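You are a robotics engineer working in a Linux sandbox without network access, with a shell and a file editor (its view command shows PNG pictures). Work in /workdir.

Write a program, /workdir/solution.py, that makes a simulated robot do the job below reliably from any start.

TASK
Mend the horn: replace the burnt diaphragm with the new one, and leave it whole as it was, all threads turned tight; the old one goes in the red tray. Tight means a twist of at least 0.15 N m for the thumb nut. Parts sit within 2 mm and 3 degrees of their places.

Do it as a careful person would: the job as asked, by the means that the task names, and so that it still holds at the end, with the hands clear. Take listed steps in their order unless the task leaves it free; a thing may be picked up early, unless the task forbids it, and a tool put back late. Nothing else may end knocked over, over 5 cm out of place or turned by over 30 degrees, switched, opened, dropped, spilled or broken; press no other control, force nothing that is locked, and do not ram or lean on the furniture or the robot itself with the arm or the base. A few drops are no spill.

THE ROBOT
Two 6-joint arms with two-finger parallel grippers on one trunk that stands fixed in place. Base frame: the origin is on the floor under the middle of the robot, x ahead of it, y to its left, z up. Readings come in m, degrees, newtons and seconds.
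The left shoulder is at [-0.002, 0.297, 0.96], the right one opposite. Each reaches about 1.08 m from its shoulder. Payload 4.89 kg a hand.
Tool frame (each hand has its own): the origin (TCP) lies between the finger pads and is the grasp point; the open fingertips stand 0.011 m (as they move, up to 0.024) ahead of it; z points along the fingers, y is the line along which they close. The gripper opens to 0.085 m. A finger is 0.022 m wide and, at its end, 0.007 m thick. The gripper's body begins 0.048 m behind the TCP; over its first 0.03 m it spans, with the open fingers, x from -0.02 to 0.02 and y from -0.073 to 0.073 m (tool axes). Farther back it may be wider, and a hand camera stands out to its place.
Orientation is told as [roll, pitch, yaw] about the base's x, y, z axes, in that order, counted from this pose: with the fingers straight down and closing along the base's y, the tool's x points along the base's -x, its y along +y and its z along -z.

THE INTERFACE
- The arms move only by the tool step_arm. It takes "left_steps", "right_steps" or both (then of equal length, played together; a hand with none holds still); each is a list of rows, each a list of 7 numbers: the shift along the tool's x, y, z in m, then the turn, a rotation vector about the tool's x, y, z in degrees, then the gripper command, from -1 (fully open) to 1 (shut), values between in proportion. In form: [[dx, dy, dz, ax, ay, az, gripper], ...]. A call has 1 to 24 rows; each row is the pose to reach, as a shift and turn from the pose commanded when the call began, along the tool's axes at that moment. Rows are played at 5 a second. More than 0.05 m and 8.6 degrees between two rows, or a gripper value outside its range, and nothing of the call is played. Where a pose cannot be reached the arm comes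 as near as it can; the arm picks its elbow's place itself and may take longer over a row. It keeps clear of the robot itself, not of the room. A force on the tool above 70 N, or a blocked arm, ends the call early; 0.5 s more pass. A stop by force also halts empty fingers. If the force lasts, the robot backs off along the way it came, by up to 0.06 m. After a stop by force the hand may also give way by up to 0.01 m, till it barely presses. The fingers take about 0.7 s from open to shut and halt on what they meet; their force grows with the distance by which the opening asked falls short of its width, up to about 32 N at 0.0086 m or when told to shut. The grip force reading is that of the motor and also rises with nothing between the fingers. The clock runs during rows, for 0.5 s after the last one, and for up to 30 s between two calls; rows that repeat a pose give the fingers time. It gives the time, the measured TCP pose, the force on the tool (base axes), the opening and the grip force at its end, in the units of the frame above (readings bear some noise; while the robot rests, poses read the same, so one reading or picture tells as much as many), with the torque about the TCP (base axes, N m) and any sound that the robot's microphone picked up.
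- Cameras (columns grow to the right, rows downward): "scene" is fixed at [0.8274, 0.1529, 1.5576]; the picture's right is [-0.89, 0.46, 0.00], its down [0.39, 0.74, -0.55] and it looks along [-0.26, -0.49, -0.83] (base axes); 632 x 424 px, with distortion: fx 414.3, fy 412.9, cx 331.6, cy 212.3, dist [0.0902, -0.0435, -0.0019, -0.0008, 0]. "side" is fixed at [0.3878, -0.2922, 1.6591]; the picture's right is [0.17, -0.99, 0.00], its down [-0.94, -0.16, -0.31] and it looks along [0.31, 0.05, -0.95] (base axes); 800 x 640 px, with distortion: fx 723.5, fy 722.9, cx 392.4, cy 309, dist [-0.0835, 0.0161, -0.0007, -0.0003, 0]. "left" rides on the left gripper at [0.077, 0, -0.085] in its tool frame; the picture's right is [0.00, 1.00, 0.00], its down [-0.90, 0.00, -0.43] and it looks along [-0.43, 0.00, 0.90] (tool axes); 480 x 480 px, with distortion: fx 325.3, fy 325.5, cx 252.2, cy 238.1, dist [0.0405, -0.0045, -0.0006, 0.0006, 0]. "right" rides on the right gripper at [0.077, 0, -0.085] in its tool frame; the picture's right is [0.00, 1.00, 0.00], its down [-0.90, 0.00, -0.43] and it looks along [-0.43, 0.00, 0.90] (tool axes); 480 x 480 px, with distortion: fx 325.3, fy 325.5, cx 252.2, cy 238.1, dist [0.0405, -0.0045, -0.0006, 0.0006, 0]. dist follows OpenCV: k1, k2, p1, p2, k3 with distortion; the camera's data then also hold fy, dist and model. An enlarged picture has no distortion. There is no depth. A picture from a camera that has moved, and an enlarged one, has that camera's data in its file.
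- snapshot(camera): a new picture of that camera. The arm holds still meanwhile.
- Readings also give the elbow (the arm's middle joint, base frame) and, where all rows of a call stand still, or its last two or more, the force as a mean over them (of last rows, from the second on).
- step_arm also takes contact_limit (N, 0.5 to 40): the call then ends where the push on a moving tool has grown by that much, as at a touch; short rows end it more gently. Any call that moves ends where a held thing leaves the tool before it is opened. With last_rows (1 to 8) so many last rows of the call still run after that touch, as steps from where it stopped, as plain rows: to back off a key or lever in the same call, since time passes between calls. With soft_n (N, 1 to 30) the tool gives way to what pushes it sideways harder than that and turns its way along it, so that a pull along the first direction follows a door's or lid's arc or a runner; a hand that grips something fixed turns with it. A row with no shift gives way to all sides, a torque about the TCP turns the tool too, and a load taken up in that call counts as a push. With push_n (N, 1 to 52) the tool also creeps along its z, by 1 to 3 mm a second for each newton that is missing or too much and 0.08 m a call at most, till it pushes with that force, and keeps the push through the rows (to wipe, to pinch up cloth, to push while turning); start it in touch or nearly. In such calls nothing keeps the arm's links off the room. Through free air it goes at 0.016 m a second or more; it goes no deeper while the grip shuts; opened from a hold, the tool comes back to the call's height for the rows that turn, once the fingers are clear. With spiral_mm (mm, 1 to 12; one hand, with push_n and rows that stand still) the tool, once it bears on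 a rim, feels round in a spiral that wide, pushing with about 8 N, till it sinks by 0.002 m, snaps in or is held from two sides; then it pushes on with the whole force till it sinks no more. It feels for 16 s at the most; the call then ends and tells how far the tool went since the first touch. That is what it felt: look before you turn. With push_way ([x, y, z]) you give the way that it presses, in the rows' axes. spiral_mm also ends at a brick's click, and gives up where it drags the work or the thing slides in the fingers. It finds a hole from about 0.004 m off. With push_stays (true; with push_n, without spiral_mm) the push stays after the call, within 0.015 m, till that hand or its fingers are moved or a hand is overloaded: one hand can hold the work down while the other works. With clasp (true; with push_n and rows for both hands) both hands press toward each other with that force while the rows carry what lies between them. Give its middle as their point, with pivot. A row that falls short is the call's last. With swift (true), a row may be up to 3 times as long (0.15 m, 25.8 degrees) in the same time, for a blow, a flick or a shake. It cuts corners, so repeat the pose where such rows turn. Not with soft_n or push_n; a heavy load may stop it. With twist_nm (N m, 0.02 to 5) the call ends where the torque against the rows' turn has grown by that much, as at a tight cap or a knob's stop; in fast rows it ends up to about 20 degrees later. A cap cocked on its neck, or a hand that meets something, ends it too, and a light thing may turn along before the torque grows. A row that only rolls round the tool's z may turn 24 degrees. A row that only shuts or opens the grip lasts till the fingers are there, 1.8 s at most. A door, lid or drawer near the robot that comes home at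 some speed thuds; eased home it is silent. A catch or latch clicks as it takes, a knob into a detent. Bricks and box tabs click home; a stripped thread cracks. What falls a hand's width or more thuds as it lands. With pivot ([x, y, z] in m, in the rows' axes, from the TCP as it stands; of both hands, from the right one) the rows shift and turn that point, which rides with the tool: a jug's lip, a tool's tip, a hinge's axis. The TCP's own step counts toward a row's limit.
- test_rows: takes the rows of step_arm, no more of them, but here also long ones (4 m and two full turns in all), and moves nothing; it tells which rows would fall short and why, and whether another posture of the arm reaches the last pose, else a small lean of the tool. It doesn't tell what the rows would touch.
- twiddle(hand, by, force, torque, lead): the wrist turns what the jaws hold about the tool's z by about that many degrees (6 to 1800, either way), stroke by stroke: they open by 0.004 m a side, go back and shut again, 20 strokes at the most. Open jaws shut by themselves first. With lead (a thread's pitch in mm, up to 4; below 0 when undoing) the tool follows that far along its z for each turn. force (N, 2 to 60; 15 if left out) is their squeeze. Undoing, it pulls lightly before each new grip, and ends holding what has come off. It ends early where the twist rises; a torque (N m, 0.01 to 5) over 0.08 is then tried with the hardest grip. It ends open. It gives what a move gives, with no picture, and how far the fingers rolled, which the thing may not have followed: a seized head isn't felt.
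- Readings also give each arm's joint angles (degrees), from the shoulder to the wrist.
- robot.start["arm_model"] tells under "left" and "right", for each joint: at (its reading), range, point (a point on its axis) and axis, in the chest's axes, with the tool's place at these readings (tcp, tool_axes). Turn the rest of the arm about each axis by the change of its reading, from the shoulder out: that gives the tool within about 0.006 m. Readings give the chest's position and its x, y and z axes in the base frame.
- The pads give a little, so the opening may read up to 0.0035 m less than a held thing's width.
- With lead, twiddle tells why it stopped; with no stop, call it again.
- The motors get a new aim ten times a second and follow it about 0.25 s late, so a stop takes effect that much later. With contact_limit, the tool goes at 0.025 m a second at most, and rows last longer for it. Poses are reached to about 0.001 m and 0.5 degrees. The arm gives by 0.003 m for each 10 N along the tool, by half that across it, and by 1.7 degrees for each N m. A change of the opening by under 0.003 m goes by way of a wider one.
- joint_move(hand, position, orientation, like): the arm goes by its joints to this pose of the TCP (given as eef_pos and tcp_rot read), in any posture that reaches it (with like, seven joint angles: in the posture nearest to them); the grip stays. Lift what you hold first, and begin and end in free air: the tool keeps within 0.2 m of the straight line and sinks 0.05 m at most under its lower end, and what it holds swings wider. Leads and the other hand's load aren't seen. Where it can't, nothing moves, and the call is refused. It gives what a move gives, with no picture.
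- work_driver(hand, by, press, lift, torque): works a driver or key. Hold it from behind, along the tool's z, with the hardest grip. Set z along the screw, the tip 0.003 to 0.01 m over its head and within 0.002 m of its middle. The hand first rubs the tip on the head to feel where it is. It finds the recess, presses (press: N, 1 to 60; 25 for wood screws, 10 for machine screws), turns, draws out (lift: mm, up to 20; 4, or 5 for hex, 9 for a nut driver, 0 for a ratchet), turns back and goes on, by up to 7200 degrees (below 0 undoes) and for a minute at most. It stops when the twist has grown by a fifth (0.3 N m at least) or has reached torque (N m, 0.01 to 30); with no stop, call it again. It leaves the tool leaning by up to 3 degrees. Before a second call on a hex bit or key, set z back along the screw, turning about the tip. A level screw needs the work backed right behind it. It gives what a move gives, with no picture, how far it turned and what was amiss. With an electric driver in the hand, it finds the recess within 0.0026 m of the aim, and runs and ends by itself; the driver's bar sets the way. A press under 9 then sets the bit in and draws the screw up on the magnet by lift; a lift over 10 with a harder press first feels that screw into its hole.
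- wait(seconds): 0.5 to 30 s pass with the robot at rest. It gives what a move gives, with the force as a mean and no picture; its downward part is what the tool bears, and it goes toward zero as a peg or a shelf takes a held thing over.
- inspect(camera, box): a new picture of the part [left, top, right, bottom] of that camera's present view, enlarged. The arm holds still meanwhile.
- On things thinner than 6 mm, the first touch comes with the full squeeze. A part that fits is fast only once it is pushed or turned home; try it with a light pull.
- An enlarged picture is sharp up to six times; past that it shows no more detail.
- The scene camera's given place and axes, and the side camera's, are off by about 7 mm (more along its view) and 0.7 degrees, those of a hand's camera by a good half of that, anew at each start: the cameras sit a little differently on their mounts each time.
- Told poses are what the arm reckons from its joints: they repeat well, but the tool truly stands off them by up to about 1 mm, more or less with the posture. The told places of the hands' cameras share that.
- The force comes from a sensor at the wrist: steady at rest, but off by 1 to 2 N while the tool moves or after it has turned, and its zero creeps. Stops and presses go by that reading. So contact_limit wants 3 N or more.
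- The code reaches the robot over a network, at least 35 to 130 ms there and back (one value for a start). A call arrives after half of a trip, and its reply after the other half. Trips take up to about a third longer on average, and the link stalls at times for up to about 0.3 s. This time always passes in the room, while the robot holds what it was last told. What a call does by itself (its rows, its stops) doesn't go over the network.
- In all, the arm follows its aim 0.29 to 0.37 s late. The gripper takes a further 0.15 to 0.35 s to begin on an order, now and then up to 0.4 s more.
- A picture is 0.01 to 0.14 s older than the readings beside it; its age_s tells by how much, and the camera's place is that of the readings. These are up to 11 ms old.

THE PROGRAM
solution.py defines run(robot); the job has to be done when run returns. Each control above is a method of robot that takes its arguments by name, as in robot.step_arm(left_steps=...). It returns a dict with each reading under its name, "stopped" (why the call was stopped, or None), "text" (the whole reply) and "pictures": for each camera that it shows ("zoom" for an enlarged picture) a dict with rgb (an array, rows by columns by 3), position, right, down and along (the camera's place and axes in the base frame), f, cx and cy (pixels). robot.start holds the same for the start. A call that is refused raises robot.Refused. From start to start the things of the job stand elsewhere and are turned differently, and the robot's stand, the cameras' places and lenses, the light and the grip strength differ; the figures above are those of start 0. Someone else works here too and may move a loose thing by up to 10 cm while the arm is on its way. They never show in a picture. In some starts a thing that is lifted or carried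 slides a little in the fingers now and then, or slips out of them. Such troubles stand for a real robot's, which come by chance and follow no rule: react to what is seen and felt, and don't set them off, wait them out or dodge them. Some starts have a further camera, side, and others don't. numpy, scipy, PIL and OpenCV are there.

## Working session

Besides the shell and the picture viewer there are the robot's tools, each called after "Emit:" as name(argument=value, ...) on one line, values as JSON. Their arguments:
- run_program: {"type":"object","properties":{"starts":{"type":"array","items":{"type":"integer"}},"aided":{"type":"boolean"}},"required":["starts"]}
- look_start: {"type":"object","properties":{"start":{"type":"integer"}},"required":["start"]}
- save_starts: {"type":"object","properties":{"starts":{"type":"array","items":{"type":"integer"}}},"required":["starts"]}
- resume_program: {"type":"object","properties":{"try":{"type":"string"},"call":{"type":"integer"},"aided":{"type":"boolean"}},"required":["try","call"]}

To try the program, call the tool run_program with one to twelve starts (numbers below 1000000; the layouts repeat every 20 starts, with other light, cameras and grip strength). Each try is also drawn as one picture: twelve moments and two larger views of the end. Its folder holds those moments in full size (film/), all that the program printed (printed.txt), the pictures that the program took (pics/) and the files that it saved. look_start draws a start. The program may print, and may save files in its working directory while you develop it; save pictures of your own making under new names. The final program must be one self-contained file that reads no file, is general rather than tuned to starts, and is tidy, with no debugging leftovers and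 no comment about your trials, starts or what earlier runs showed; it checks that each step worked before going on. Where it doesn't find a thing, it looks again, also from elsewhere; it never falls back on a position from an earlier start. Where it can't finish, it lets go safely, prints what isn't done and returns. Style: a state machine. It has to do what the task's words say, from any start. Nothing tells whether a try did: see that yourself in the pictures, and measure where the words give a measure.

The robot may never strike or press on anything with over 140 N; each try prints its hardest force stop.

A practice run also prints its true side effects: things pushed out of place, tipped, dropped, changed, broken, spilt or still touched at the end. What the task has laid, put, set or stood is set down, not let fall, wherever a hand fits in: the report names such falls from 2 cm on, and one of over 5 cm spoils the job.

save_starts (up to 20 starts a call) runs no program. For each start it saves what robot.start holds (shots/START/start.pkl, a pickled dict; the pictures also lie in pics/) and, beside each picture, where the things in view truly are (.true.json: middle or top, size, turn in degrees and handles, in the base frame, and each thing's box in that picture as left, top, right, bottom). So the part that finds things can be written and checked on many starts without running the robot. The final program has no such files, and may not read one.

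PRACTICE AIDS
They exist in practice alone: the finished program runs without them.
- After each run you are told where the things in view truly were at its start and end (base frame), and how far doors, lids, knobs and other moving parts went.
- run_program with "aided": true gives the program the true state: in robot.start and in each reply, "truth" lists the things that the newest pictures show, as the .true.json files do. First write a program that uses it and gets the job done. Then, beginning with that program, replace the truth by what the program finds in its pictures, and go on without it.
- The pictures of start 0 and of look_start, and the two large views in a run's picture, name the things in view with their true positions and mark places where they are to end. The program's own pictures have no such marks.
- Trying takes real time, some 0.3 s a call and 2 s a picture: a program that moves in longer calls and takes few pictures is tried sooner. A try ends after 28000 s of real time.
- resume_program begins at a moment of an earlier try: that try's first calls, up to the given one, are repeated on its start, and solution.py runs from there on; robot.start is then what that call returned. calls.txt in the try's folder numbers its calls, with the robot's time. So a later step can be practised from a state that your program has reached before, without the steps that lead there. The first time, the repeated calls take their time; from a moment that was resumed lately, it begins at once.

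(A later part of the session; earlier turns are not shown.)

```bash
cd /workdir && cat dev/part_vision.py
```

```text
# ---------------------------------------------------------------- colours

def tints(rgb):
    """Red against blue, and red plus blue against green, both independent of brightness."""
    r, g, b = np.moveaxis(np.log(rgb + 6.0), -1, 0)
    return r - b, r + b - 2 * g


def green(rgb):
    warm, pink = tints(rgb)
    return (pink < -0.18) & (np.abs(warm) < 0.35)


def blue(rgb):
    warm, pink = tints(rgb)
    return (warm < -0.24) & (pink > -0.14)


def brass(rgb):
    warm, pink = tints(rgb)
    return (warm > 0.4) & (pink < -0.38) | (warm > 0.15) & (pink < -0.12) & (rgb[..., 1] > 225)


def polished_brass(rgb):
    return brass(rgb) | (rgb[..., 1] > 215)


def brown(rgb):
    warm, pink = tints(rgb)
    return (warm > 0.3) & (pink > -0.45) & (pink < 0.3)


def burnt(rgb):
    warm, pink = tints(rgb)
    return (warm > 0.0) & (pink > -0.08) & (pink < 0.3) & (rgb.max(-1) < 160)


def red(rgb):
    warm, pink = tints(rgb)
    return (warm > 0.4) & (pink > 0.35)


def steel(rgb):
    warm, pink = tints(rgb)
    return (np.abs(warm) < 0.35) & (np.abs(pink) < 0.18) & (rgb.max(-1) > 50)


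def dark(rgb):
    return rgb[..., 1] < 95


def anything(rgb):
    return np.ones(rgb.shape[:-1], bool)


def unlike(*tests):
    return lambda rgb: ~np.any([test(rgb) for test in tests], axis=0)


# ---------------------------------------------------------------- the parts

# A circular edge about the part's z; it shows on the side given, between the colours given.
Rim = namedtuple("Rim", "x z radius inside outside side", defaults=(anything, anything, "all"))
# An upright cylinder that hides what lies behind it.
Solid = namedtuple("Solid", "x foot top radius")
# A ring-shaped patch of one colour at a height, for the rough search.
Patch = namedtuple("Patch", "z inner outer colour")


def hidden(solids, eye, points):
    """Which points lie behind one of the solids, all in the solids' axes."""
    ray = points - eye
    end = 1 - 0.0007 / np.linalg.norm(ray, axis=-1)
    drop = np.where(np.abs(ray[..., 2]) < 1e-9, 1e-9, ray[..., 2])
    behind = np.zeros(end.shape, bool)
    for solid in solids:
        foot, top = ((z * MM - eye[2]) / drop for z in (solid.foot, solid.top))
        enter, leave = np.maximum(np.minimum(foot, top), 0), np.minimum(np.maximum(foot, top), end)
        start, level = eye[:2] - [solid.x * MM, 0], ray[..., :2]
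        nearest = np.clip(-(level @ start) / (np.sum(level ** 2, axis=-1) + 1e-12), enter, leave)
        behind |= (enter <= leave) & (np.linalg.norm(start + nearest[..., None] * level, axis=-1) < solid.radius * MM)
    return behind


def skin(solids):
    """Points a few millimetres apart on the tops and walls of the solids."""
    rings = [(solid.x, z, radius) for solid in solids
             for z, radius in [(solid.top, r) for r in np.arange(solid.radius, 0, -3)]
             + [(z, solid.radius) for z in np.arange(solid.foot, solid.top, 3)]]
    angles = [np.linspace(0, 2 * np.pi, int(2 * radius) + 1, endpoint=False) for _, _, radius in rings]
    return np.concatenate([np.column_stack([x + radius * np.cos(a), radius * np.sin(a), z + 0 * a])
                           for (x, z, radius), a in zip(rings, angles)]) * MM


class Shape:
    """Points along a part's rims, for laying its drawing over a picture."""

    def __init__(self, rims, solids=()):
        self.rims, self.solids = list(rims), list(solids)
        counts = [int(np.clip(2.5 * rim.radius, 20, 90)) for rim in self.rims]
        self.owner = np.repeat(np.arange(len(counts)), counts)
        angle = np.concatenate([np.arange(n) * 2 * np.pi / n for n in counts])
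        self.outward = np.column_stack([np.cos(angle), np.sin(angle), 0 * angle])
        x, z, radius = np.array([rim[:3] for rim in self.rims], float)[self.owner].T
        self.points = (np.column_stack([x, 0 * x, z]) + radius[:, None] * self.outward) * MM
        self.side = np.array([rim.side for rim in self.rims])[self.owner]
        self.along = np.where((self.side == "flank")[:, None], UP, np.cross(UP, self.outward))
        self.length = np.where(self.side == "flank", 1.0, 2 * np.pi * radius / np.array(counts)[self.owner])
        self.middle = (self.points.min(0) + self.points.max(0)) / 2
        self.radius = np.linalg.norm(self.points - self.middle, axis=1).max()
        self.outlines = [np.array([[s.x, 0, z] + s.radius * heading(a) for z in (s.foot, s.top) for a in range(0, 360, 15)]) * MM
                         for s in self.solids]
        self.in_sight = sum({"all": 1.0, "near": 0.5, "far": 0.5, "flank": 0.13}[side] for side in self.side)

    def moved(self, x, z):
        return Shape([r._replace(x=r.x + x, z=r.z + z) for r in self.rims],
                     [Solid(s.x + x, s.foot + z, s.top + z, s.radius) for s in self.solids])

    def __add__(self, other):
        return Shape(self.rims + other.rims, self.solids + other.solids)

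    def seen_from(self, eye):
        """Which points show as edges to an eye at this place in the part's axes."""
        sight = (eye - self.points)[:, :2]
        facing = np.sum(self.outward[:, :2] * sight, axis=1) / (np.linalg.norm(sight, axis=1) + 1e-9)
        wanted = np.select([self.side == "near", self.side == "far", self.side == "flank"],
                           [facing > 0, facing <= 0, np.abs(facing) < 0.2], True)
        return wanted & ~hidden(self.solids, eye, self.points)

    def hull(self, margin):
        """Solids that hide all of the part and a margin (mm) round it."""
        discs = [Solid(rim.x, rim.z, rim.z, rim.radius) for rim in self.rims]
        return [solid._replace(radius=solid.radius + margin) for solid in self.solids + discs]


def all_round(solids, faces=()):
    """The shape of a part made of these solids, with these rims on its faces, to be seen from any side."""
    ends = [Rim(s.x, z, s.radius) for s in solids for z in (s.foot, s.top)]
    flanks = [Rim(s.x, z, s.radius, side="flank") for s in solids for z in np.arange(s.foot + 1, s.top, 2)]
    return Shape(ends + flanks + list(faces), [s._replace(radius=s.radius - 0.3) for s in solids])


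BENCH_GUESS = 0.72
PLATE_TOP, RECESS_FLOOR, COVER_TOP, STUD_TOP, NUT_HEIGHT = 63, 58, 67, 81, 32
STUDS = (42, -42)
THREAD_PITCH, THREAD_LENGTH = 1.0, 6.6

NUT = Shape([Rim(0, 32, 11.05, polished_brass), Rim(0, 32, 3.25, dark, polished_brass), Rim(0, 20.5, 11.9, side="near"), Rim(0, 0, 6.5)]
            + [Rim(0, z, 11.9, side="flank") for z in range(21, 32, 2)] + [Rim(0, z, 6.5, side="flank") for z in range(1, 12, 2)],
            [Solid(0, 20, 32, 11.4), Solid(0, 0, 20, 6.2)])
COVER_BODY = Shape([Rim(0, 3.8, 52, blue, unlike(blue), "far"), Rim(0, 0, 52, blue, unlike(blue), "near"),
                    Rim(0, 20.4, 28, blue, blue, "near")], [Solid(0, 4, 21, 27.7)])
COVER_HOLES = Shape([Rim(x, 3.8, 3.5, anything, blue) for x in STUDS])
DIAPHRAGM = Shape([Rim(0, 14, 23, unlike(green)), Rim(0, 14, 19, anything, unlike(green))], [Solid(0, 0, 14, 23)])
PLATE = Shape([Rim(0, PLATE_TOP, 52, steel)])
STUD = Shape([Rim(0, STUD_TOP, 2.05, steel), Rim(0, 79.6, 3, unlike(blue), anything, "far")]
             + [Rim(0, z, 3, unlike(blue), anything, "flank") for z in (69, 71, 73, 75, 77, 79)])
HORN_CLOSED = COVER_BODY.moved(0, PLATE_TOP)
HORN_WHOLE = HORN_CLOSED + NUT.moved(STUDS[0], COVER_TOP) + NUT.moved(STUDS[1], COVER_TOP)

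HORN_SOLIDS = [Solid(0, 0, 6, 78), Solid(0, 0, PLATE_TOP, 52), *(Solid(x, PLATE_TOP, STUD_TOP, 3) for x in STUDS)]
NUT_ALL_ROUND = all_round([Solid(0, 20, 32, 11.8), Solid(0, 0, 20, 6.5)], [Rim(0, z, 3.25) for z in (0, 32)])
COVER_ALL_ROUND = all_round([Solid(0, 0, 3.8, 52), Solid(0, 3.8, 20.4, 28)])
DIAPHRAGM_ALL_ROUND = all_round([Solid(0, 0, 14, 23)], [Rim(0, 14, 19), Rim(0, 19, 0.5)])
TRAY_SIZE, TRAY_FLOOR = np.array([0.12, 0.1, 0.025]), 0.004

HORN_PATCHES = [Patch(6, 60, 76, brown), Patch(0, 86, 98, green), Patch(65, 0, 50, unlike(green, brown))]
NUT_PATCHES = [Patch(32, 0, 2.2, dark), Patch(32, 4.5, 10, polished_brass), Patch(32, 20, 26, unlike(brass))]
NEW_PATCHES = [Patch(14, 0, 22, steel), Patch(14, 17, 23, steel), Patch(7, 32, 42, green)]
TRAY_PATCHES = [Patch(15, 0, 56, red), Patch(15, 84, 96, unlike(red))]


def blot(colour, inner, outer):
    """Patches for a thing of this colour that lies any way up, between these radii in size."""
    return [Patch(10, 0, inner, colour), Patch(10, outer, outer + 8, unlike(colour))]


# ---------------------------------------------------------------- pictures

class View:
    """A picture with its camera; mount corrects the camera's told place (mm) and axes (degrees)."""

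    def __init__(self, picture, mount=np.zeros(6), tool=None, opening=0.0):
        self.rgb = cv2.GaussianBlur(picture["rgb"].astype(np.float32), (0, 0), 0.8)
        axes = np.column_stack([picture[key] for key in ("right", "down", "along")])
        self.told = Pose(picture["position"], Rotation.from_matrix(axes).as_matrix())
        self.focal = np.array([picture["f"], picture.get("fy", picture["f"])])
        self.centre = np.array([picture["cx"], picture["cy"]])
        self.dist = np.array(picture.get("dist", np.zeros(5)), float)
        self.tool, self.opening = tool, opening
        self.blockers, self.lookalikes = [], []
        self.set_mount(mount)

    def set_mount(self, mount):
        self.camera = self.told @ Pose(mount[:3] * MM, turn(mount[3:]))

    def project(self, points):
        q = (np.asarray(points) - self.camera.p) @ self.camera.R
        depth = np.maximum(q[..., 2], 0.01)
        x, y = np.clip(q[..., 0] / depth, -1.5, 1.5), np.clip(q[..., 1] / depth, -1.5, 1.5)
        k1, k2, p1, p2, k3 = self.dist
        r2 = x * x + y * y
        k = 1 + r2 * (k1 + r2 * (k2 + r2 * k3))
        bent = [x * k + 2 * p1 * x * y + p2 * (r2 + 2 * x * x), y * k + p1 * (r2 + 2 * y * y) + 2 * p2 * x * y]
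        return np.stack(bent, -1) * self.focal + self.centre

    def scale(self, points):
        """Pixels to the millimetre at these points."""
        return self.focal[0] * MM / ((points - self.camera.p) @ self.camera.R[:, 2])

    def sample(self, pixels):
        pixels = pixels.astype(np.float32)
        return cv2.remap(self.rgb, pixels[..., 0], pixels[..., 1], cv2.INTER_LINEAR, borderMode=cv2.BORDER_REPLICATE)

    def behind(self, things, points):
        """Which points lie behind one of these things, each a pose with its solids."""
        masks = [hidden(solids, pose.inverse().apply(self.camera.p), pose.inverse().apply(points)) for pose, solids in things]
        return np.any([np.zeros(points.shape[:-1], bool), *masks], axis=0)

    def shows(self, points):
        """Which points lie in the picture, not behind the gripper, a known part, or on a sight line to a lookalike."""
        pixels = self.project(points)
        seen = np.all((pixels > 3) & (pixels < np.array(self.rgb.shape[1::-1]) - 4), axis=-1)
        if self.tool is not None:
            tip, half = fingertip(self.opening), self.opening / 2
            for z in np.r_[tip + 0.001, np.arange(0.015, -0.07, -0.007)]:
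                x, y, between = self.crossing(points, self.tool, z)
                inner = half - 0.001 if z > -0.045 else -1.0
                outer = half + 0.012 if z > 0.01 else 0.076
                seen &= ~(between & (np.abs(x) < (0.013 if z > -0.01 else 0.023)) & (np.abs(y) > inner) & (np.abs(y) < outer))
        return seen & ~self.behind(self.blockers, points) & ~self.behind(self.lookalikes, 2 * points - self.camera.p)

    def crossing(self, points, frame, z):
        """Where the sight lines to these points cross the level z of a frame, and whether in front of them."""
        inverse = frame.inverse()
        eye, points = inverse.apply(self.camera.p), inverse.apply(points)
        drop = points[..., 2] - eye[2]
        share = (z - eye[2]) / np.where(np.abs(drop) < 1e-6, 1e-6, drop)
        x, y = (eye[i] + share * (points[..., i] - eye[i]) for i in range(2))
        return x, y, (share > 0) & (share < 0.995)


def level_grid(centre, reach, step):
    """Points on a level square about a centre."""
    ticks = np.arange(-reach, reach + step / 2, step)
    x, y = np.meshgrid(ticks, ticks, indexing="ij")
    return np.stack([x, y, 0 * x], -1) + centre


def rough_search(view, patches, centre, reach, least=0.25):
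    """Places within reach of centre, on its level, where the picture shows these patches; best first."""
    largest = max(patch.outer for patch in patches) * MM
    step = max(largest / 40, reach / 250)
    grid = level_grid(centre, reach + largest, step)
    score = np.ones(grid.shape[:2], np.float32)
    for patch in patches:
        points = grid + patch.z * MM * UP
        seen = view.shows(points)
        radius = np.linalg.norm(level_grid(np.zeros(3), np.ceil(patch.outer * MM / step) * step, step), axis=-1) / MM
        kernel = ((radius >= patch.inner) & (radius <= patch.outer)).astype(np.float32)
        kernel /= max(kernel.sum(), 1)
        hit = seen & patch.colour(view.sample(view.project(points)))
        hits, shown = (cv2.filter2D(m.astype(np.float32), -1, kernel, borderType=cv2.BORDER_CONSTANT) for m in (hit, seen))
        score *= np.maximum(hits, 0) / np.maximum(shown, 0.7)
    score = cv2.GaussianBlur(score, (0, 0), 1.0)
    score[np.linalg.norm(grid - centre, axis=-1) > reach] = 0
    found = []
    while score.max() > least and len(found) < 4:
        point = grid[np.unravel_index(score.argmax(), score.shape)]
        found.append((point, float(score.max())))
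        score[np.linalg.norm(grid - point, axis=-1) < largest] = 0
    return found


def best_hints(views, patches, centre, reach, least=0.25):
    """What the rough search finds in any of these views; best first, each place once."""
    hints = sorted((hint for view in views for hint in rough_search(view, patches, centre, reach, least)), key=lambda hint: -hint[1])
    return [hint for i, hint in enumerate(hints) if all(gap(hint[0], other[0]) > 0.04 for other in hints[:i])]


def tray_outline(view, point):
    """Middle and bearing of the long side of the red tray about this point, or None."""
    grid = level_grid(point, 0.11, MM)
    rim = grid + TRAY_SIZE[2] * UP
    mask = (red(view.sample(view.project(rim))) & view.shows(rim)).astype(np.uint8)
    _, labels, stats, _ = cv2.connectedComponentsWithStats(cv2.morphologyEx(mask, cv2.MORPH_OPEN, np.ones((3, 3))))
    if len(stats) < 2:
        return None
    largest = 1 + stats[1:, cv2.CC_STAT_AREA].argmax()
    corners = cv2.boxPoints(cv2.minAreaRect((grid[labels == largest][:, :2] / MM).astype(np.float32)))
    short, long = sorted([corners[1] - corners[0], corners[2] - corners[1]], key=np.linalg.norm)
    if np.abs(np.linalg.norm([long, short], axis=1) * MM - TRAY_SIZE[:2]).max() > 0.02:
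        return None
    return Pose([*corners.mean(0) * MM, point[2]], turn_z(bearing(long)))


def visible_points(view, shape, pose):
    return np.flatnonzero(shape.seen_from(pose.inverse().apply(view.camera.p)) & view.shows(pose.apply(shape.points)))


def rim_pixels(view, shape, which, places, axes):
    """Pixels of the rim points and the outward normals there, for one or many poses."""
    def project(local):
        return view.project(local @ np.swapaxes(axes, -1, -2) + places[..., None, :])

    points, outward = shape.points[which], shape.outward[which]
    pixels = project(points)
    along = project(points + 1e-4 * shape.along[which]) - pixels
    normal = np.stack([along[..., 1], -along[..., 0]], -1) / (np.linalg.norm(along, axis=-1, keepdims=True) + 1e-12)
    sign = np.sign(np.sum(normal * (project(points + 1e-4 * outward) - pixels), axis=-1, keepdims=True))
    return pixels, normal * sign


def edge_evidence(view, shape, which, pixels, normal, span):
    """Contrast across the rims at these pixels (last axis: rim points), and whether the colours are right."""
    inner, outer = view.sample(pixels - span * normal), view.sample(pixels + span * normal)
    contrast = np.linalg.norm(inner - outer, axis=-1)
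    inner, outer = view.sample(pixels - (span + 1.5) * normal), view.sample(pixels + (span + 1.5) * normal)
    right = np.zeros(contrast.shape, bool)
    for index, rim in enumerate(shape.rims):
        own = shape.owner[which] == index
        right[:, own] = rim.inside(inner[:, own]) & rim.outside(outer[:, own])
    return contrast, right


def nudged(pose, steps, frame):
    """Places and axes of a pose after steps (shift in mm, turn in degrees) along a frame's axes."""
    steps = np.asarray(steps, float)
    return pose.p + steps[..., :3] @ frame.T * MM, turn(steps[..., 3:] @ frame.T) @ pose.R


def scan(view, shape, pose, ranges, frame=np.eye(3)):
    """The pose on a grid about this one whose rims lie best on edges; ranges: {coordinate: (reach, step)}."""
    which = visible_points(view, shape, pose)
    if len(which) < 10:
        return pose
    ticks = [np.arange(-ranges[i][0], ranges[i][0] + 1e-6, ranges[i][1]) if i in ranges else [0.0] for i in range(6)]
    steps = np.array(list(itertools.product(*ticks)))
    weight = np.bincount(shape.owner)[shape.owner[which]] ** -0.5
    span = max(1.2, 0.4 * float(view.scale(pose.p)))
    scores = []
    for batch in np.array_split(steps, 1 + len(steps) // 1000):
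        pixels, normal = rim_pixels(view, shape, which, *nudged(pose, batch, frame))
        contrast, right = edge_evidence(view, shape, which, pixels, normal, span)
        scores.append((right * contrast / (contrast + 25)) @ weight)
    return Pose(*nudged(pose, steps[np.concatenate(scores).argmax()], frame))


def find_edges(view, shape, pose, width):
    """For each visible rim point the edge within width (mm) of it: point, pixel, normal, scale, found."""
    which = visible_points(view, shape, pose)
    if not len(which):
        return which, np.zeros((0, 2)), np.zeros((0, 2)), np.zeros(0), np.zeros(0, bool)
    pixels, normal = rim_pixels(view, shape, which, pose.p, pose.R)
    scale = view.scale(pose.apply(shape.points[which]))
    ticks = np.linspace(-1, 1, 25)
    reach = width * scale + 1.0
    contrast, right = edge_evidence(view, shape, which, pixels + (ticks[:, None] * reach)[..., None] * normal, normal, 1.2)
    peak = right[1:-1] & (contrast[1:-1] >= contrast[:-2]) & (contrast[1:-1] >= contrast[2:])
    merit = peak * contrast[1:-1] * np.exp(-ticks[1:-1, None] ** 2)
    best, column = merit.argmax(0) + 1, np.arange(len(which))
    before, top, after = (contrast[best + k, column] for k in (-1, 0, 1))
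    shift = ticks[best] + np.clip((after - before) / (2 * (2 * top - before - after) + 1e-6), -1, 1) * (ticks[1] - ticks[0])
    return which, pixels + (shift * reach)[:, None] * normal, normal, scale, merit.max(0) > 5


def fit(views, shape, pose, spread, frame=np.eye(3), mount=None):
    """Lays a shape over the edges in the views; spread tells how far each coordinate may be off.

    Gives the pose and the share of visible rim points that lie on an edge. A mount is refined in place.
    """
    spread = np.maximum(np.r_[spread, [] if mount is None else [3, 3, 3, 0.5, 0.5, 0.5]], 1e-4)
    first_mount = None if mount is None else mount.copy()

    def settle(x):
        if mount is not None:
            mount[:] = first_mount + x[6:]
            for view in views:
                view.set_mount(mount)
        return Pose(*nudged(pose, x[:6], frame))

    def misses(x):
        points = settle(x).apply(shape.points)
        return np.concatenate([(np.sum((view.project(points[which]) - pixels) * normal, axis=1) / scale)[found]
                               for view, (which, pixels, normal, scale, found) in zip(views, edges)])

    x = np.zeros(len(spread))
    for width in (1.2, 0.8, 0.5, 0.4):
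        edges = [find_edges(view, shape, settle(x), width) for view in views]
        for _ in range(3):
            miss = misses(x)
            slope = np.column_stack([(misses(x + 0.01 * unit) - miss) / 0.01 for unit in np.eye(len(x))])
            weight = 1 / (1 + (miss / (0.3 * width)) ** 2) / 0.25 ** 2
            x -= np.linalg.solve(slope.T * weight @ slope + np.diag(spread ** -2), slope.T * weight @ miss + x / spread ** 2)
    visible = sum(len(edge[0]) for edge in edges)
    share = np.sum(np.abs(misses(x)) < 0.3) / max(visible, 0.35 * shape.in_sight * len(views))
    return settle(x), float(share)


class Imprint:
    """What a view shows on the level through a point: which way its edges run, and where it has a colour."""

    EDGE_COST = 0.25

    def __init__(self, view, colour, centre, reach, step):
        self.view, self.level, self.step = view, Pose(centre), step
        self.slant = (centre - view.camera.p)[:2] / (view.camera.p[2] - centre[2])
        self.half = int(np.ceil(reach / step))
        points = level_grid(centre, self.half * step, step / 2)
        rgb = view.sample(view.project(points))
        slope_x, slope_y = np.gradient(np.sqrt(rgb + 6.0), axis=(0, 1))
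        edge = np.sum((slope_x + 1j * slope_y) ** 2, axis=-1)
        edge /= np.abs(edge) + 0.15
        layers = np.dstack([edge.real, edge.imag, 2.0 * colour(rgb) - 1]) * view.shows(points)[..., None]
        self.layers = np.ascontiguousarray(cv2.GaussianBlur(layers.astype(np.float32), (0, 0), 1.5)[::2, ::2])

    def cells(self, points):
        return np.stack(self.view.crossing(points, self.level, 0.0)[:2], -1) / self.step

    def match(self, shape, pose, half):
        """How well the shape matches at each level shift from this pose; half is its reach in cells."""
        which = shape.seen_from(pose.inverse().apply(self.view.camera.p))
        cells = self.cells(pose.apply(shape.points[which]))
        run = (self.cells(pose.apply(shape.points[which] + MM * shape.along[which])) - cells) @ [1, 1j]
        edge = -run ** 2 / (np.abs(run) + 1e-9) * shape.length[which] / (2 * np.pi * shape.radius / self.step)
        kernel = np.zeros((2 * half + 1, 2 * half + 1, 3), np.float32)
        np.add.at(kernel, tuple(np.clip(np.rint(cells).astype(int) + half, 0, 2 * half).T), np.column_stack([edge.real, edge.imag, 0 * edge.real]))
        cover = np.zeros((4 * (2 * half + 1),) * 2, np.float32)
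        for outline in shape.outlines:
            corners = np.rint(4 * (self.cells(pose.apply(outline))[:, ::-1] + half) + 1.5).astype(np.int32)
            cv2.fillConvexPoly(cover, cv2.convexHull(corners), 1.0)
        kernel[..., 2] = cv2.resize(cover, kernel.shape[:2], interpolation=cv2.INTER_AREA) / (2 * (shape.radius / self.step) ** 2)
        return cv2.matchTemplate(self.layers, kernel, cv2.TM_CCORR) - self.EDGE_COST * float(np.abs(edge).sum())


def best_pose(views, shape, colour, centre, reach, rise, step, axes):
    """The best match of a shape with its middle within reach and rise of the centre, along one of these axes."""
    half, span = int(1.2 * shape.radius / step) + 1, int(reach / step)
    heights = np.arange(-rise, rise + step, 2 * step)
    imprints = [Imprint(view, colour, centre, reach + rise + (half + 2) * step, step) for view in views]
    corners = [[np.rint(np.clip(imprint.slant, -1, 1) * height / step).astype(int) + imprint.half - half - span for imprint in imprints]
               for height in heights]
    best, best_score = None, -np.inf
    for axis in axes:
        pose = Pose(centre, axes_along(axis)) @ Pose(-shape.middle)
        maps = [imprint.match(shape, pose, half) for imprint in imprints]
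        for height, starts in zip(heights, corners):
            total = sum(m[i:i + 2 * span + 1, j:j + 2 * span + 1] for m, (i, j) in zip(maps, starts))
            _, score, _, (j, i) = cv2.minMaxLoc(total)
            if score > best_score:
                best, best_score = pose.shifted([(i - span) * step, (j - span) * step, height]), score
    return best, best_score / len(views)


def any_pose(views, shape, colour, centre, reach, rise):
    """The pose of a part that may lie any way up, from views of it from several sides, and how well it matches."""
    step = shape.radius / 16
    pose, _ = best_pose(views, shape, colour, centre, reach, rise, step, directions(15))
    found = []
    for side in (1, -1):
        axes = directions(4, 16) @ (side * pose.R).T
        rough, _ = best_pose(views, shape, colour, pose.apply(shape.middle), 2.5 * step, 5 * step, step / 2, axes)
        axes = directions(2, 4) @ rough.R.T
        found.append(best_pose(views, shape, colour, rough.apply(shape.middle), step, 1.5 * step, 0.0005, axes))
    return max(found, key=lambda result: result[1])


def nut_tops(view, horn):
    """Where the view shows tops of nuts at the height that they have on the closed horn near this point."""
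    return [point + NUT_HEIGHT * MM * UP for point, _ in rough_search(view, NUT_PATCHES, horn + COVER_TOP * MM * UP, 0.075)]


def nut_pair(view, horn):
    """The two nuts' tops on the closed horn near this point, or None."""
    pairs = itertools.combinations(nut_tops(view, horn), 2)
    return next((np.array([a, b]) for a, b in pairs if abs(gap(a, b) - 0.084) < 0.014), None)


def calibrate(views, horn):
    """The hand camera's mount and the whole horn's pose from views of it all round, and the quality of the fit."""
    tops = np.array([[x, 0, COVER_TOP + NUT_HEIGHT] for x in STUDS]) * MM
    sightings = []
    for view in views:
        found = nut_tops(view, horn.p)
        for top in tops:
            point = next((point for point in found if gap(point, horn.apply(top)) < 0.022), None)
            if point is not None:
                sightings.append((view, top, view.project(point), view.scale(point)))
    if len(sightings) < 7:
        return np.zeros(6), horn, 0.0

    def settle(x):
        for view in views:
            view.set_mount(x[:6])
        return Pose(horn.p + x[6:9] * MM, turn_z(x[9]) @ horn.R)

    def misses(x):
        pose = settle(x)
        return np.concatenate([(view.project(pose.apply(top)) - pixel) / scale for view, top, pixel, scale in sightings]
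                              + [0.4 * x[:6] / [4, 4, 8, 0.5, 0.5, 0.5]])

    x = least_squares(misses, np.zeros(10), loss="soft_l1").x
    mount = x[:6].copy()
    pose, share = fit(views, HORN_WHOLE, settle(x), [5, 5, 5, 0, 0, 3], mount=mount)
    return mount, pose, share
```

```bash
cd /workdir && cat dev/part_arm.py dev/part_bench.py
```

```text
# ---------------------------------------------------------------- one arm

def hand_balls(opening):
    """Balls (x, y, z, radius) that fill the fingers, the gripper and its camera, in the tool's axes."""
    tip, half = fingertip(opening) / MM, opening / 2 / MM
    finger = [(x, half + y, tip - 0.5, 0.5) for x in (-10.5, 10.5) for y in (0.5, 6.5)]
    finger += [(x, half + 3.5, tip - back, 3.6) for x in (-7.4, 0, 7.4) for back in range(4, 38, 6)]
    finger += [(x, half + y, tip - back, radius) for x in (-5, 5) for y, back, radius in ((8, 40, 10), (14, 55, 15))]
    body = [(0, y, -68, 25) for y in range(-52, 53, 26)] + [(0, 0, z, 48) for z in (-115, -150, -185)]
    fittings = [(-45, 0, -125, 26), (55, 0, -108, 20), (82, 0, -96, 30)]
    return np.array([(x, side * y, z, radius) for x, y, z, radius in finger for side in (1, -1)] + body + fittings) * MM


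class Arm:
    """Moves one arm, keeps track of its commanded pose, and takes its hand camera's pictures."""

    FULL_OPENING = 0.085
    MAX_ROWS = 24
    ROLL_RANGE = 158.0
    LINKS, SIDE_STEP, WRIST, HAND, JOINT_RADIUS = 0.805, 0.127, 0.1, 0.242, 0.075

    def __init__(self, robot, side):
        self.robot, self.side = robot, side
        self.reply = robot.start
        self.base = np.array(robot.start["chest position"]) + robot.start["arm_model"][side]["point"][0]
        self.outboard = 1 if side == "left" else -1
        self.aim = self.pose
        self.asked_opening = self.opening
        self.mount = np.zeros(6)
        self.lens = robot.start["pictures"][side]
        self.camera_in_hand = self.pose.inverse() @ View(self.lens).told

    def reading(self, name):
        return self.reply[f"{self.side}_{name}"]

    @property
    def pose(self):
        return Pose(self.reading("eef_pos"), Rotation.from_euler("xyz", self.reading("tcp_rot"), degrees=True).as_matrix() @ FINGERS_DOWN)

    @property
    def opening(self):
        return self.reading("grip_width")

    def distance(self, point):
        return gap(point, self.base)

    def easy_yaw(self, point):
        """The hand's yaw over this point with the wrist in the middle of its range."""
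        return bearing(point - self.base) + self.outboard * np.degrees(np.arcsin(min(1.0, self.SIDE_STEP / self.distance(point))))

    def wrist(self, pose):
        """The middles of the wrist's three joints, from the hand back to the forearm."""
        last = pose.p - self.HAND * pose.R[:, 2]
        left = heading(self.easy_yaw(last) + 90)
        ahead = np.cross(pose.R[:, 2], left)
        middle = last - self.WRIST * ahead / np.linalg.norm(ahead)
        return np.array([last, middle, middle + self.outboard * self.SIDE_STEP * left])

    def reaches(self, pose):
        return np.linalg.norm(self.wrist(pose)[2] - self.base) < self.LINKS

    def can_take(self, pose):
        """Whether the arm is neither stretched nor folded in this pose, and its wrist has roll to spare."""
        last, middle, first = self.wrist(pose)
        x, y, _ = (middle - last) @ pose.R
        return 0.3 < np.linalg.norm(first - self.base) < self.LINKS and max(abs(bearing([x, y])), abs(self.roll_at(pose))) < self.ROLL_RANGE

    def balls(self, pose, opening):
        """Middles and radii of balls that fill the hand and the wrist in this pose."""
        hand = hand_balls(round(opening, 4))
        return np.vstack([pose.apply(hand[:, :3]), self.wrist(pose)]), np.r_[hand[:, 3], [self.JOINT_RADIUS] * 3]

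    def upright_at(self, point, offset):
        """The pose with the fingers straight down that has the point at this offset in the tool's axes, as near as the reach allows."""
        axes = turn_z(self.easy_yaw(point)) @ FINGERS_DOWN
        return self.within_reach(Pose(point - axes @ offset, axes))

    def pose_at(self, point, yaw, offset=(0, 0, 0), lean=0.0):
        """The pose that has the point at this offset in the tool's axes, leaning outward no more than the reach asks."""
        across = heading(self.easy_yaw(point) - 90)
        for more in range(0, 47, 2):
            axes = turn(across * (lean + more)) @ turn_z(yaw) @ FINGERS_DOWN
            pose = Pose(point - axes @ offset, axes)
            if self.reaches(pose):
                return pose
        raise Setback("a place is out of reach")

    def within_reach(self, pose):
        """This pose, drawn in toward the shoulder as far as needed."""
        inward = -heading(bearing(pose.p - self.base))
        return next((p for p in (pose.shifted(k * 0.005 * inward) for k in range(100)) if self.reaches(p)), pose)

    def send(self, poses, openings=None, **limits):
        """Plays up to 24 poses; tells whether the call was stopped."""
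        openings = openings or [self.asked_opening] * len(poses)
        back = self.aim.inverse()
        rows = [[*(back @ pose).p, *turn_vector((back @ pose).R), np.clip(1 - 2 * opening / self.FULL_OPENING, -1, 1)]
                for pose, opening in zip(poses, openings)]
        self.reply = self.robot.step_arm(**{f"{self.side}_steps": np.round(rows, 6).tolist()}, **limits)
        self.asked_opening = openings[-1]
        stop = self.reply["stopped"]
        if "out of reach" in self.reply["text"]:
            note(self.reply["text"].split("\n")[-1])  # DEV
            self.aim = self.pose
            raise Setback("the arm fell short of a pose")
        if stop and "asked" not in stop:
            self.aim = self.pose
            raise Setback(stop)
        self.aim = self.nearest_on([self.aim, *poses]) if stop else poses[-1]
        if "push_n" in limits:
            self.aim = Pose(self.pose.p, self.aim.R)
        return bool(stop)

    def nearest_on(self, path):
        """The pose along a path that is nearest to the measured one."""
        measured = self.pose
        poses = [Pose(a.p + share * (b.p - a.p), turn(share * turn_vector(b.R @ a.R.T)) @ a.R)
                 for a, b in zip(path, path[1:]) for share in np.linspace(0, 1, 11)]
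        return min(poses, key=lambda q: np.sum(((q.p - measured.p) / MM) ** 2) + measured.angle_to(q) ** 2)

    def play(self, poses, **limits):
        return any(self.send(poses[i:i + self.MAX_ROWS], **limits) for i in range(0, len(poses), self.MAX_ROWS))

    def line(self, first, goal, step):
        """Poses along the straight line to the goal, the wrist rolling the way that its range allows."""
        def split(pose):
            upright = Pose(pose.p, pose.R @ FINGERS_DOWN)
            easy = self.easy_yaw(pose.p)
            return np.r_[pose.p, swing_to(upright.R[:, 2]), easy + wrap(upright.yaw - easy)]

        start, change = split(first), split(goal) - split(first)
        count = max(np.linalg.norm(change[:3]) / step, (np.linalg.norm(change[3:6]) + abs(change[6])) / 8.0, 1)
        stations = start + np.linspace(0, 1, int(np.ceil(count)) + 1)[1:, None] * change
        return [Pose(s[:3], turn(s[3:6]) @ turn_z(s[6]) @ FINGERS_DOWN) for s in stations]

    def move(self, goal, opening=None, step=0.035):
        """A move through free air; what is measured at its end corrects the tracked aim."""
        if opening is not None:
            self.asked_opening = opening
        far = np.linalg.norm(goal.p - self.aim.p) > 0.003
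        self.play(self.line(self.aim, goal, step) + [goal])
        if far:
            measured = self.pose
            self.aim = Pose((self.aim.p + measured.p) / 2, turn(turn_vector(measured.R @ self.aim.R.T) / 2) @ self.aim.R)

    def feel(self, goal, step=0.001, force=4.0):
        """Moves toward the goal; tells whether it touched something on the way."""
        return self.play(self.line(self.aim, goal, step), contact_limit=force)

    def at_level(self, pose, level):
        """This pose, raised to the level if it is below it."""
        return self.within_reach(pose.raised(level - pose.p[2])) if pose.p[2] < level - 0.003 else pose

    def is_near(self, goal):
        return gap(goal.p, self.aim.p) < 0.012 and self.aim.angle_to(goal) < 10

    def travel(self, goal, level, opening=None):
        """Up to the level, across, and down to the goal."""
        if not self.is_near(goal):
            if self.at_level(self.aim, level) is not self.aim:
                self.move(self.at_level(self.aim, level))
            if self.at_level(goal, level) is not goal:
                self.move(self.at_level(goal, level), opening)
        self.move(goal, opening)

    def grip(self, opening):
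        self.send([self.aim] * 3, [opening] * 3)

    def revolution(self, angle, rise, pivot=None):
        """Poses that turn the hand about an upright axis, anticlockwise from above, rising as they go."""
        upright = self.aim.R[2, 2] < -np.cos(np.radians(1.0))
        axis = -self.aim.R[:, 2] if upright else UP
        pivot = self.aim.p if pivot is None else pivot
        shares = np.linspace(0, 1, int(np.ceil(abs(angle) / (23.0 if upright else 8.0))) + 1)[1:]
        return [self.aim.turned(turn(axis * angle * share), pivot).raised(rise * share) for share in shares]

    def twist_at(self, roll, rise=0.0):
        """Rolls the wrist to this angle; gives the reading of the torque about the vertical there."""
        self.play(self.revolution(roll - self.roll, rise) or [self.aim])
        return self.reading("ft_torque")[2]

    def roll_at(self, pose):
        """The hand's yaw counted from the middle of the wrist's range."""
        return wrap(Pose(pose.p, pose.R @ FINGERS_DOWN).yaw - self.easy_yaw(pose.p))

    @property
    def roll(self):
        return self.roll_at(self.aim)

    def view(self, picture):
        return View(picture, self.mount, self.pose, self.opening)

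    def snapshot(self):
        return self.view(self.robot.snapshot(camera=self.side)["pictures"][self.side])

    def close_up(self, points, margin):
        """An enlarged picture of these points and a margin (mm) round them."""
        view = View(self.lens)
        view.told = self.pose @ self.camera_in_hand
        view.set_mount(self.mount)
        pixels, size = view.project(points), view.rgb.shape[0]
        half = np.ptp(pixels, axis=0).max() / 2 + margin * view.scale(points).max()
        half = float(np.clip(half, size / 12, size / 2))
        middle = np.clip((pixels.min(0) + pixels.max(0)) / 2, half, size - half)
        box = [int(v) for v in (*(middle - half), *(middle + half))]
        return self.view(self.robot.inspect(camera=self.side, box=box)["pictures"]["zoom"])


# ---------------------------------------------------------------- things on the bench

# A kind of part. outline, holes: its rims from above; body: from any side; width, waist, depth (mm): the fingers close on
# that width at that height of it and reach so far past; room (mm): the bare bench that it wants round it;
# rock (degrees): how far it may lean when it is let go.
Kind = namedtuple("Kind", "outline holes body width waist depth room rock")
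NUT_KIND = Kind(NUT, None, NUT_ALL_ROUND, 23.4, 26, 6.5, 55, 4)
COVER_KIND = Kind(COVER_BODY, COVER_HOLES, COVER_ALL_ROUND, 56, 12, 5, 82, 10)
DIAPHRAGM_KIND = Kind(DIAPHRAGM, None, DIAPHRAGM_ALL_ROUND, 46, 10, 3.2, 70, 25)

# A pose of the hand with the width between its fingers, and how awkward it is.
Grip = namedtuple("Grip", "cost hand width")

SPREAD = 0.014
MOST_LEAN, MOST_LEAN_ON_CAMERA = 62.0, 46.0
REGRIP_COST = 100.0


class Part:
    """A loose part, and where it was last seen; lost means that this is no more than a guess."""

    def __init__(self, name, kind, colour, sizes):
        self.name, self.kind, self.colour = name, kind, colour
        self.drawing = kind.outline + kind.holes if kind.holes else kind.outline
        self.body, self.patches = kind.body, blot(colour, *sizes)
        self.skin = skin(kind.body.solids)
        self.width, self.room = kind.width * MM, kind.room * MM
        self.pose, self.lost, self.in_hand = None, False, None
        self.failed_grips = []

    def lay_over(self, view, guess, ranges, spread, frame, turn_reach=20):
        """Scans for the part's round outline and fits it, then the turn of its holes; gives the pose and the share on edges."""
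        outline = self.kind.outline
        pose, share = fit([view], outline, scan(view, outline, guess, ranges, frame), [*spread, 0], frame)
        if self.kind.holes is None:
            return pose, share
        pose = scan(view, self.kind.holes + Shape(outline.rims[-1:], outline.solids), pose, {5: (turn_reach, 0.3)}, pose.R)
        return fit([view], self.drawing, pose, [*spread, 1], frame)

    def hand_for(self, pose, axes, aside=0.0, depth=None, waist=None, width=None):
        """The hand's pose with these axes that has the part's waist on the pads, aside of their middle line (mm)."""
        waist, depth = self.kind.waist if waist is None else waist, self.kind.depth if depth is None else depth
        on_pads = np.array([aside * MM, 0, fingertip(width or self.width) - depth * MM])
        return Pose(pose.apply(waist * MM * UP) - axes @ on_pads, axes)

    def grips(self, pose):
        """Ways to grip the part where it lies: across its axis at any pitch of the hand, or by its two ends."""
        flat = self.kind is COVER_KIND
        spins = [spin + half for spin in (-30, -15, 0, 15, 30) for half in (0, 180)] if flat else range(0, 360, 15)
        pitches = np.arange(-15, 16, 7.5) if flat else np.arange(-150, 151, 7.5)
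        length = 2 * self.body.middle[2]
        holds = [([0, pitch, 0], int(pitch != 0) + (not -MOST_LEAN_ON_CAMERA < pitch < MOST_LEAN) + (abs(pitch) > 140), None, self.width)
                 for pitch in pitches]
        holds += [] if flat else [([roll, 0, 0], 2.3, length / 2 / MM, length) for roll in (90, -90)]
        for vector, regrips, waist, width in holds:
            turned = FINGERS_DOWN @ turn(vector)
            for axes in ((pose.R if flat else axes_along(pose.R[:, 2])) @ turn_z(spin) @ turned for spin in spins):
                lean, slope = np.degrees([np.arccos(np.clip(-axes[2, 2], -1, 1)), np.arcsin(min(1.0, abs(axes[2, 1])))])
                if lean < MOST_LEAN and slope < 40:
                    for aside, depth in itertools.product([0] if flat else [0, 7, -7], [self.kind.depth, 2]):
                        hand = self.hand_for(pose, axes, aside, depth, waist, width)
                        tried = sum(hand.angle_to(other) < 25 and gap(hand.p, other.p) < 0.02 for other in self.failed_grips)
                        cost = REGRIP_COST * regrips + 0.6 * max(lean, 0.9 * abs(vector[1]) * (regrips == 1)) + slope
                        yield Grip(cost + 2 * abs(aside) + 25 * (depth == 2) + 70 * tried, hand, width)

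    def placings(self, spot, yaws, width):
        """Ways to lay the held part on a spot: standing if its grip allows, else on its side, else on its head."""
        axis = self.in_hand.R[:, 2]
        fingertips = hand_balls(round(width, 4))[:8, :3]
        for lean in wrap(np.degrees(np.arctan2(axis[0], -axis[2])) + np.arange(0, 360, 7.5)):
            hand = Pose(np.zeros(3), FINGERS_DOWN @ turn([0, lean, 0]))
            held = hand @ self.in_hand
            rock = abs(wrap(held.tilt, 90))
            if abs(lean) < MOST_LEAN and rock < self.kind.rock:
                lowest = min(held.apply(self.body.points)[:, 2].min(), hand.apply(fingertips)[:, 2].min() - 0.0025)
                hand = hand.shifted([*-held.apply(self.body.middle)[:2], -lowest])
                cost = 1.5 * REGRIP_COST * round(held.tilt / 90) + 5 * rock + 0.6 * abs(lean)
                yield from (Grip(cost, Pose(spot, turn_z(yaw)) @ hand, width) for yaw in yaws)


class BenchMap:
    """Where the bench was bare when last seen, and where it has never been."""

    STEP = 0.004
    TALLEST = 0.27

    def __init__(self, centre):
        self.points = level_grid(centre, 0.6, self.STEP)
        self.seen, self.bare, self.ever_bare = (np.zeros(self.points.shape[:2], bool) for _ in range(3))

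    def update(self, view):
        seen = view.shows(self.points)
        bare = green(view.sample(view.project(self.points))) | ~seen
        bare = cv2.morphologyEx(bare.astype(np.uint8), cv2.MORPH_CLOSE, np.ones((3, 3))) > 0
        self.bare[seen] = bare[seen]
        self.seen |= seen
        self.ever_bare |= self.bare

    def distances(self, point):
        return np.linalg.norm((self.points - point)[..., :2], axis=-1)

    def at(self, layer, point):
        return layer.flat[self.distances(point).argmin()]

    def occupy(self, point, radius):
        self.bare[self.distances(point) < radius] = False

    def depth_in(self, mask):
        return cv2.distanceTransform(mask.astype(np.uint8), cv2.DIST_L2, 5) * self.STEP

    def large_parts(self, mask, area):
        mask = cv2.morphologyEx(mask.astype(np.uint8), cv2.MORPH_OPEN, np.ones((3, 3)))
        _, labels, stats, _ = cv2.connectedComponentsWithStats(mask)
        return (stats[labels, cv2.CC_STAT_AREA] * self.STEP ** 2 > area) & (mask > 0)

    def top(self):
        """The bench's top, as far as it has been seen."""
        cells = cv2.findNonZero(self.large_parts(self.ever_bare, 0.01).astype(np.uint8))
        top = np.zeros(self.bare.shape, np.uint8)
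        return top > 0 if cells is None else cv2.fillConvexPoly(top, cv2.convexHull(cells), 1) > 0

    def foreign(self, known):
        """Large things on the bench, other than those at the known places; they may be tall."""
        unexplained = np.all([self.distances(point) > 0.105 for point in known], axis=0)
        return self.large_parts(self.top() & self.seen & ~self.ever_bare & unexplained, 0.004)

    def towers(self, mask):
        """Points that fill the space over these cells."""
        feet = self.points[::3, ::3][cv2.dilate(mask.astype(np.uint8), np.ones((3, 3)))[::3, ::3] > 0]
        return np.concatenate([feet + height * UP for height in np.arange(0.01, self.TALLEST + 0.01, 0.02)])


def tray_walls():
    ticks = np.linspace(-0.5, 0.5, 41)
    ring = [(a, b) for t in ticks for side in (-0.5, 0.5) for a, b in ((t, side), (side, t))]
    return np.array([(a, b, share) for a, b in ring for share in np.linspace(0.2, 1, 6)]) * TRAY_SIZE


class Obstacles:
    """The bench's level and points on the things that stand on it."""

    def __init__(self, points, level):
        self.tree, self.level = cKDTree(points), level

    def clearance(self, middles, radii):
        distances = np.minimum(self.tree.query(middles, distance_upper_bound=0.12)[0], middles[:, 2] - self.level)
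        return float((distances - radii).min())
```

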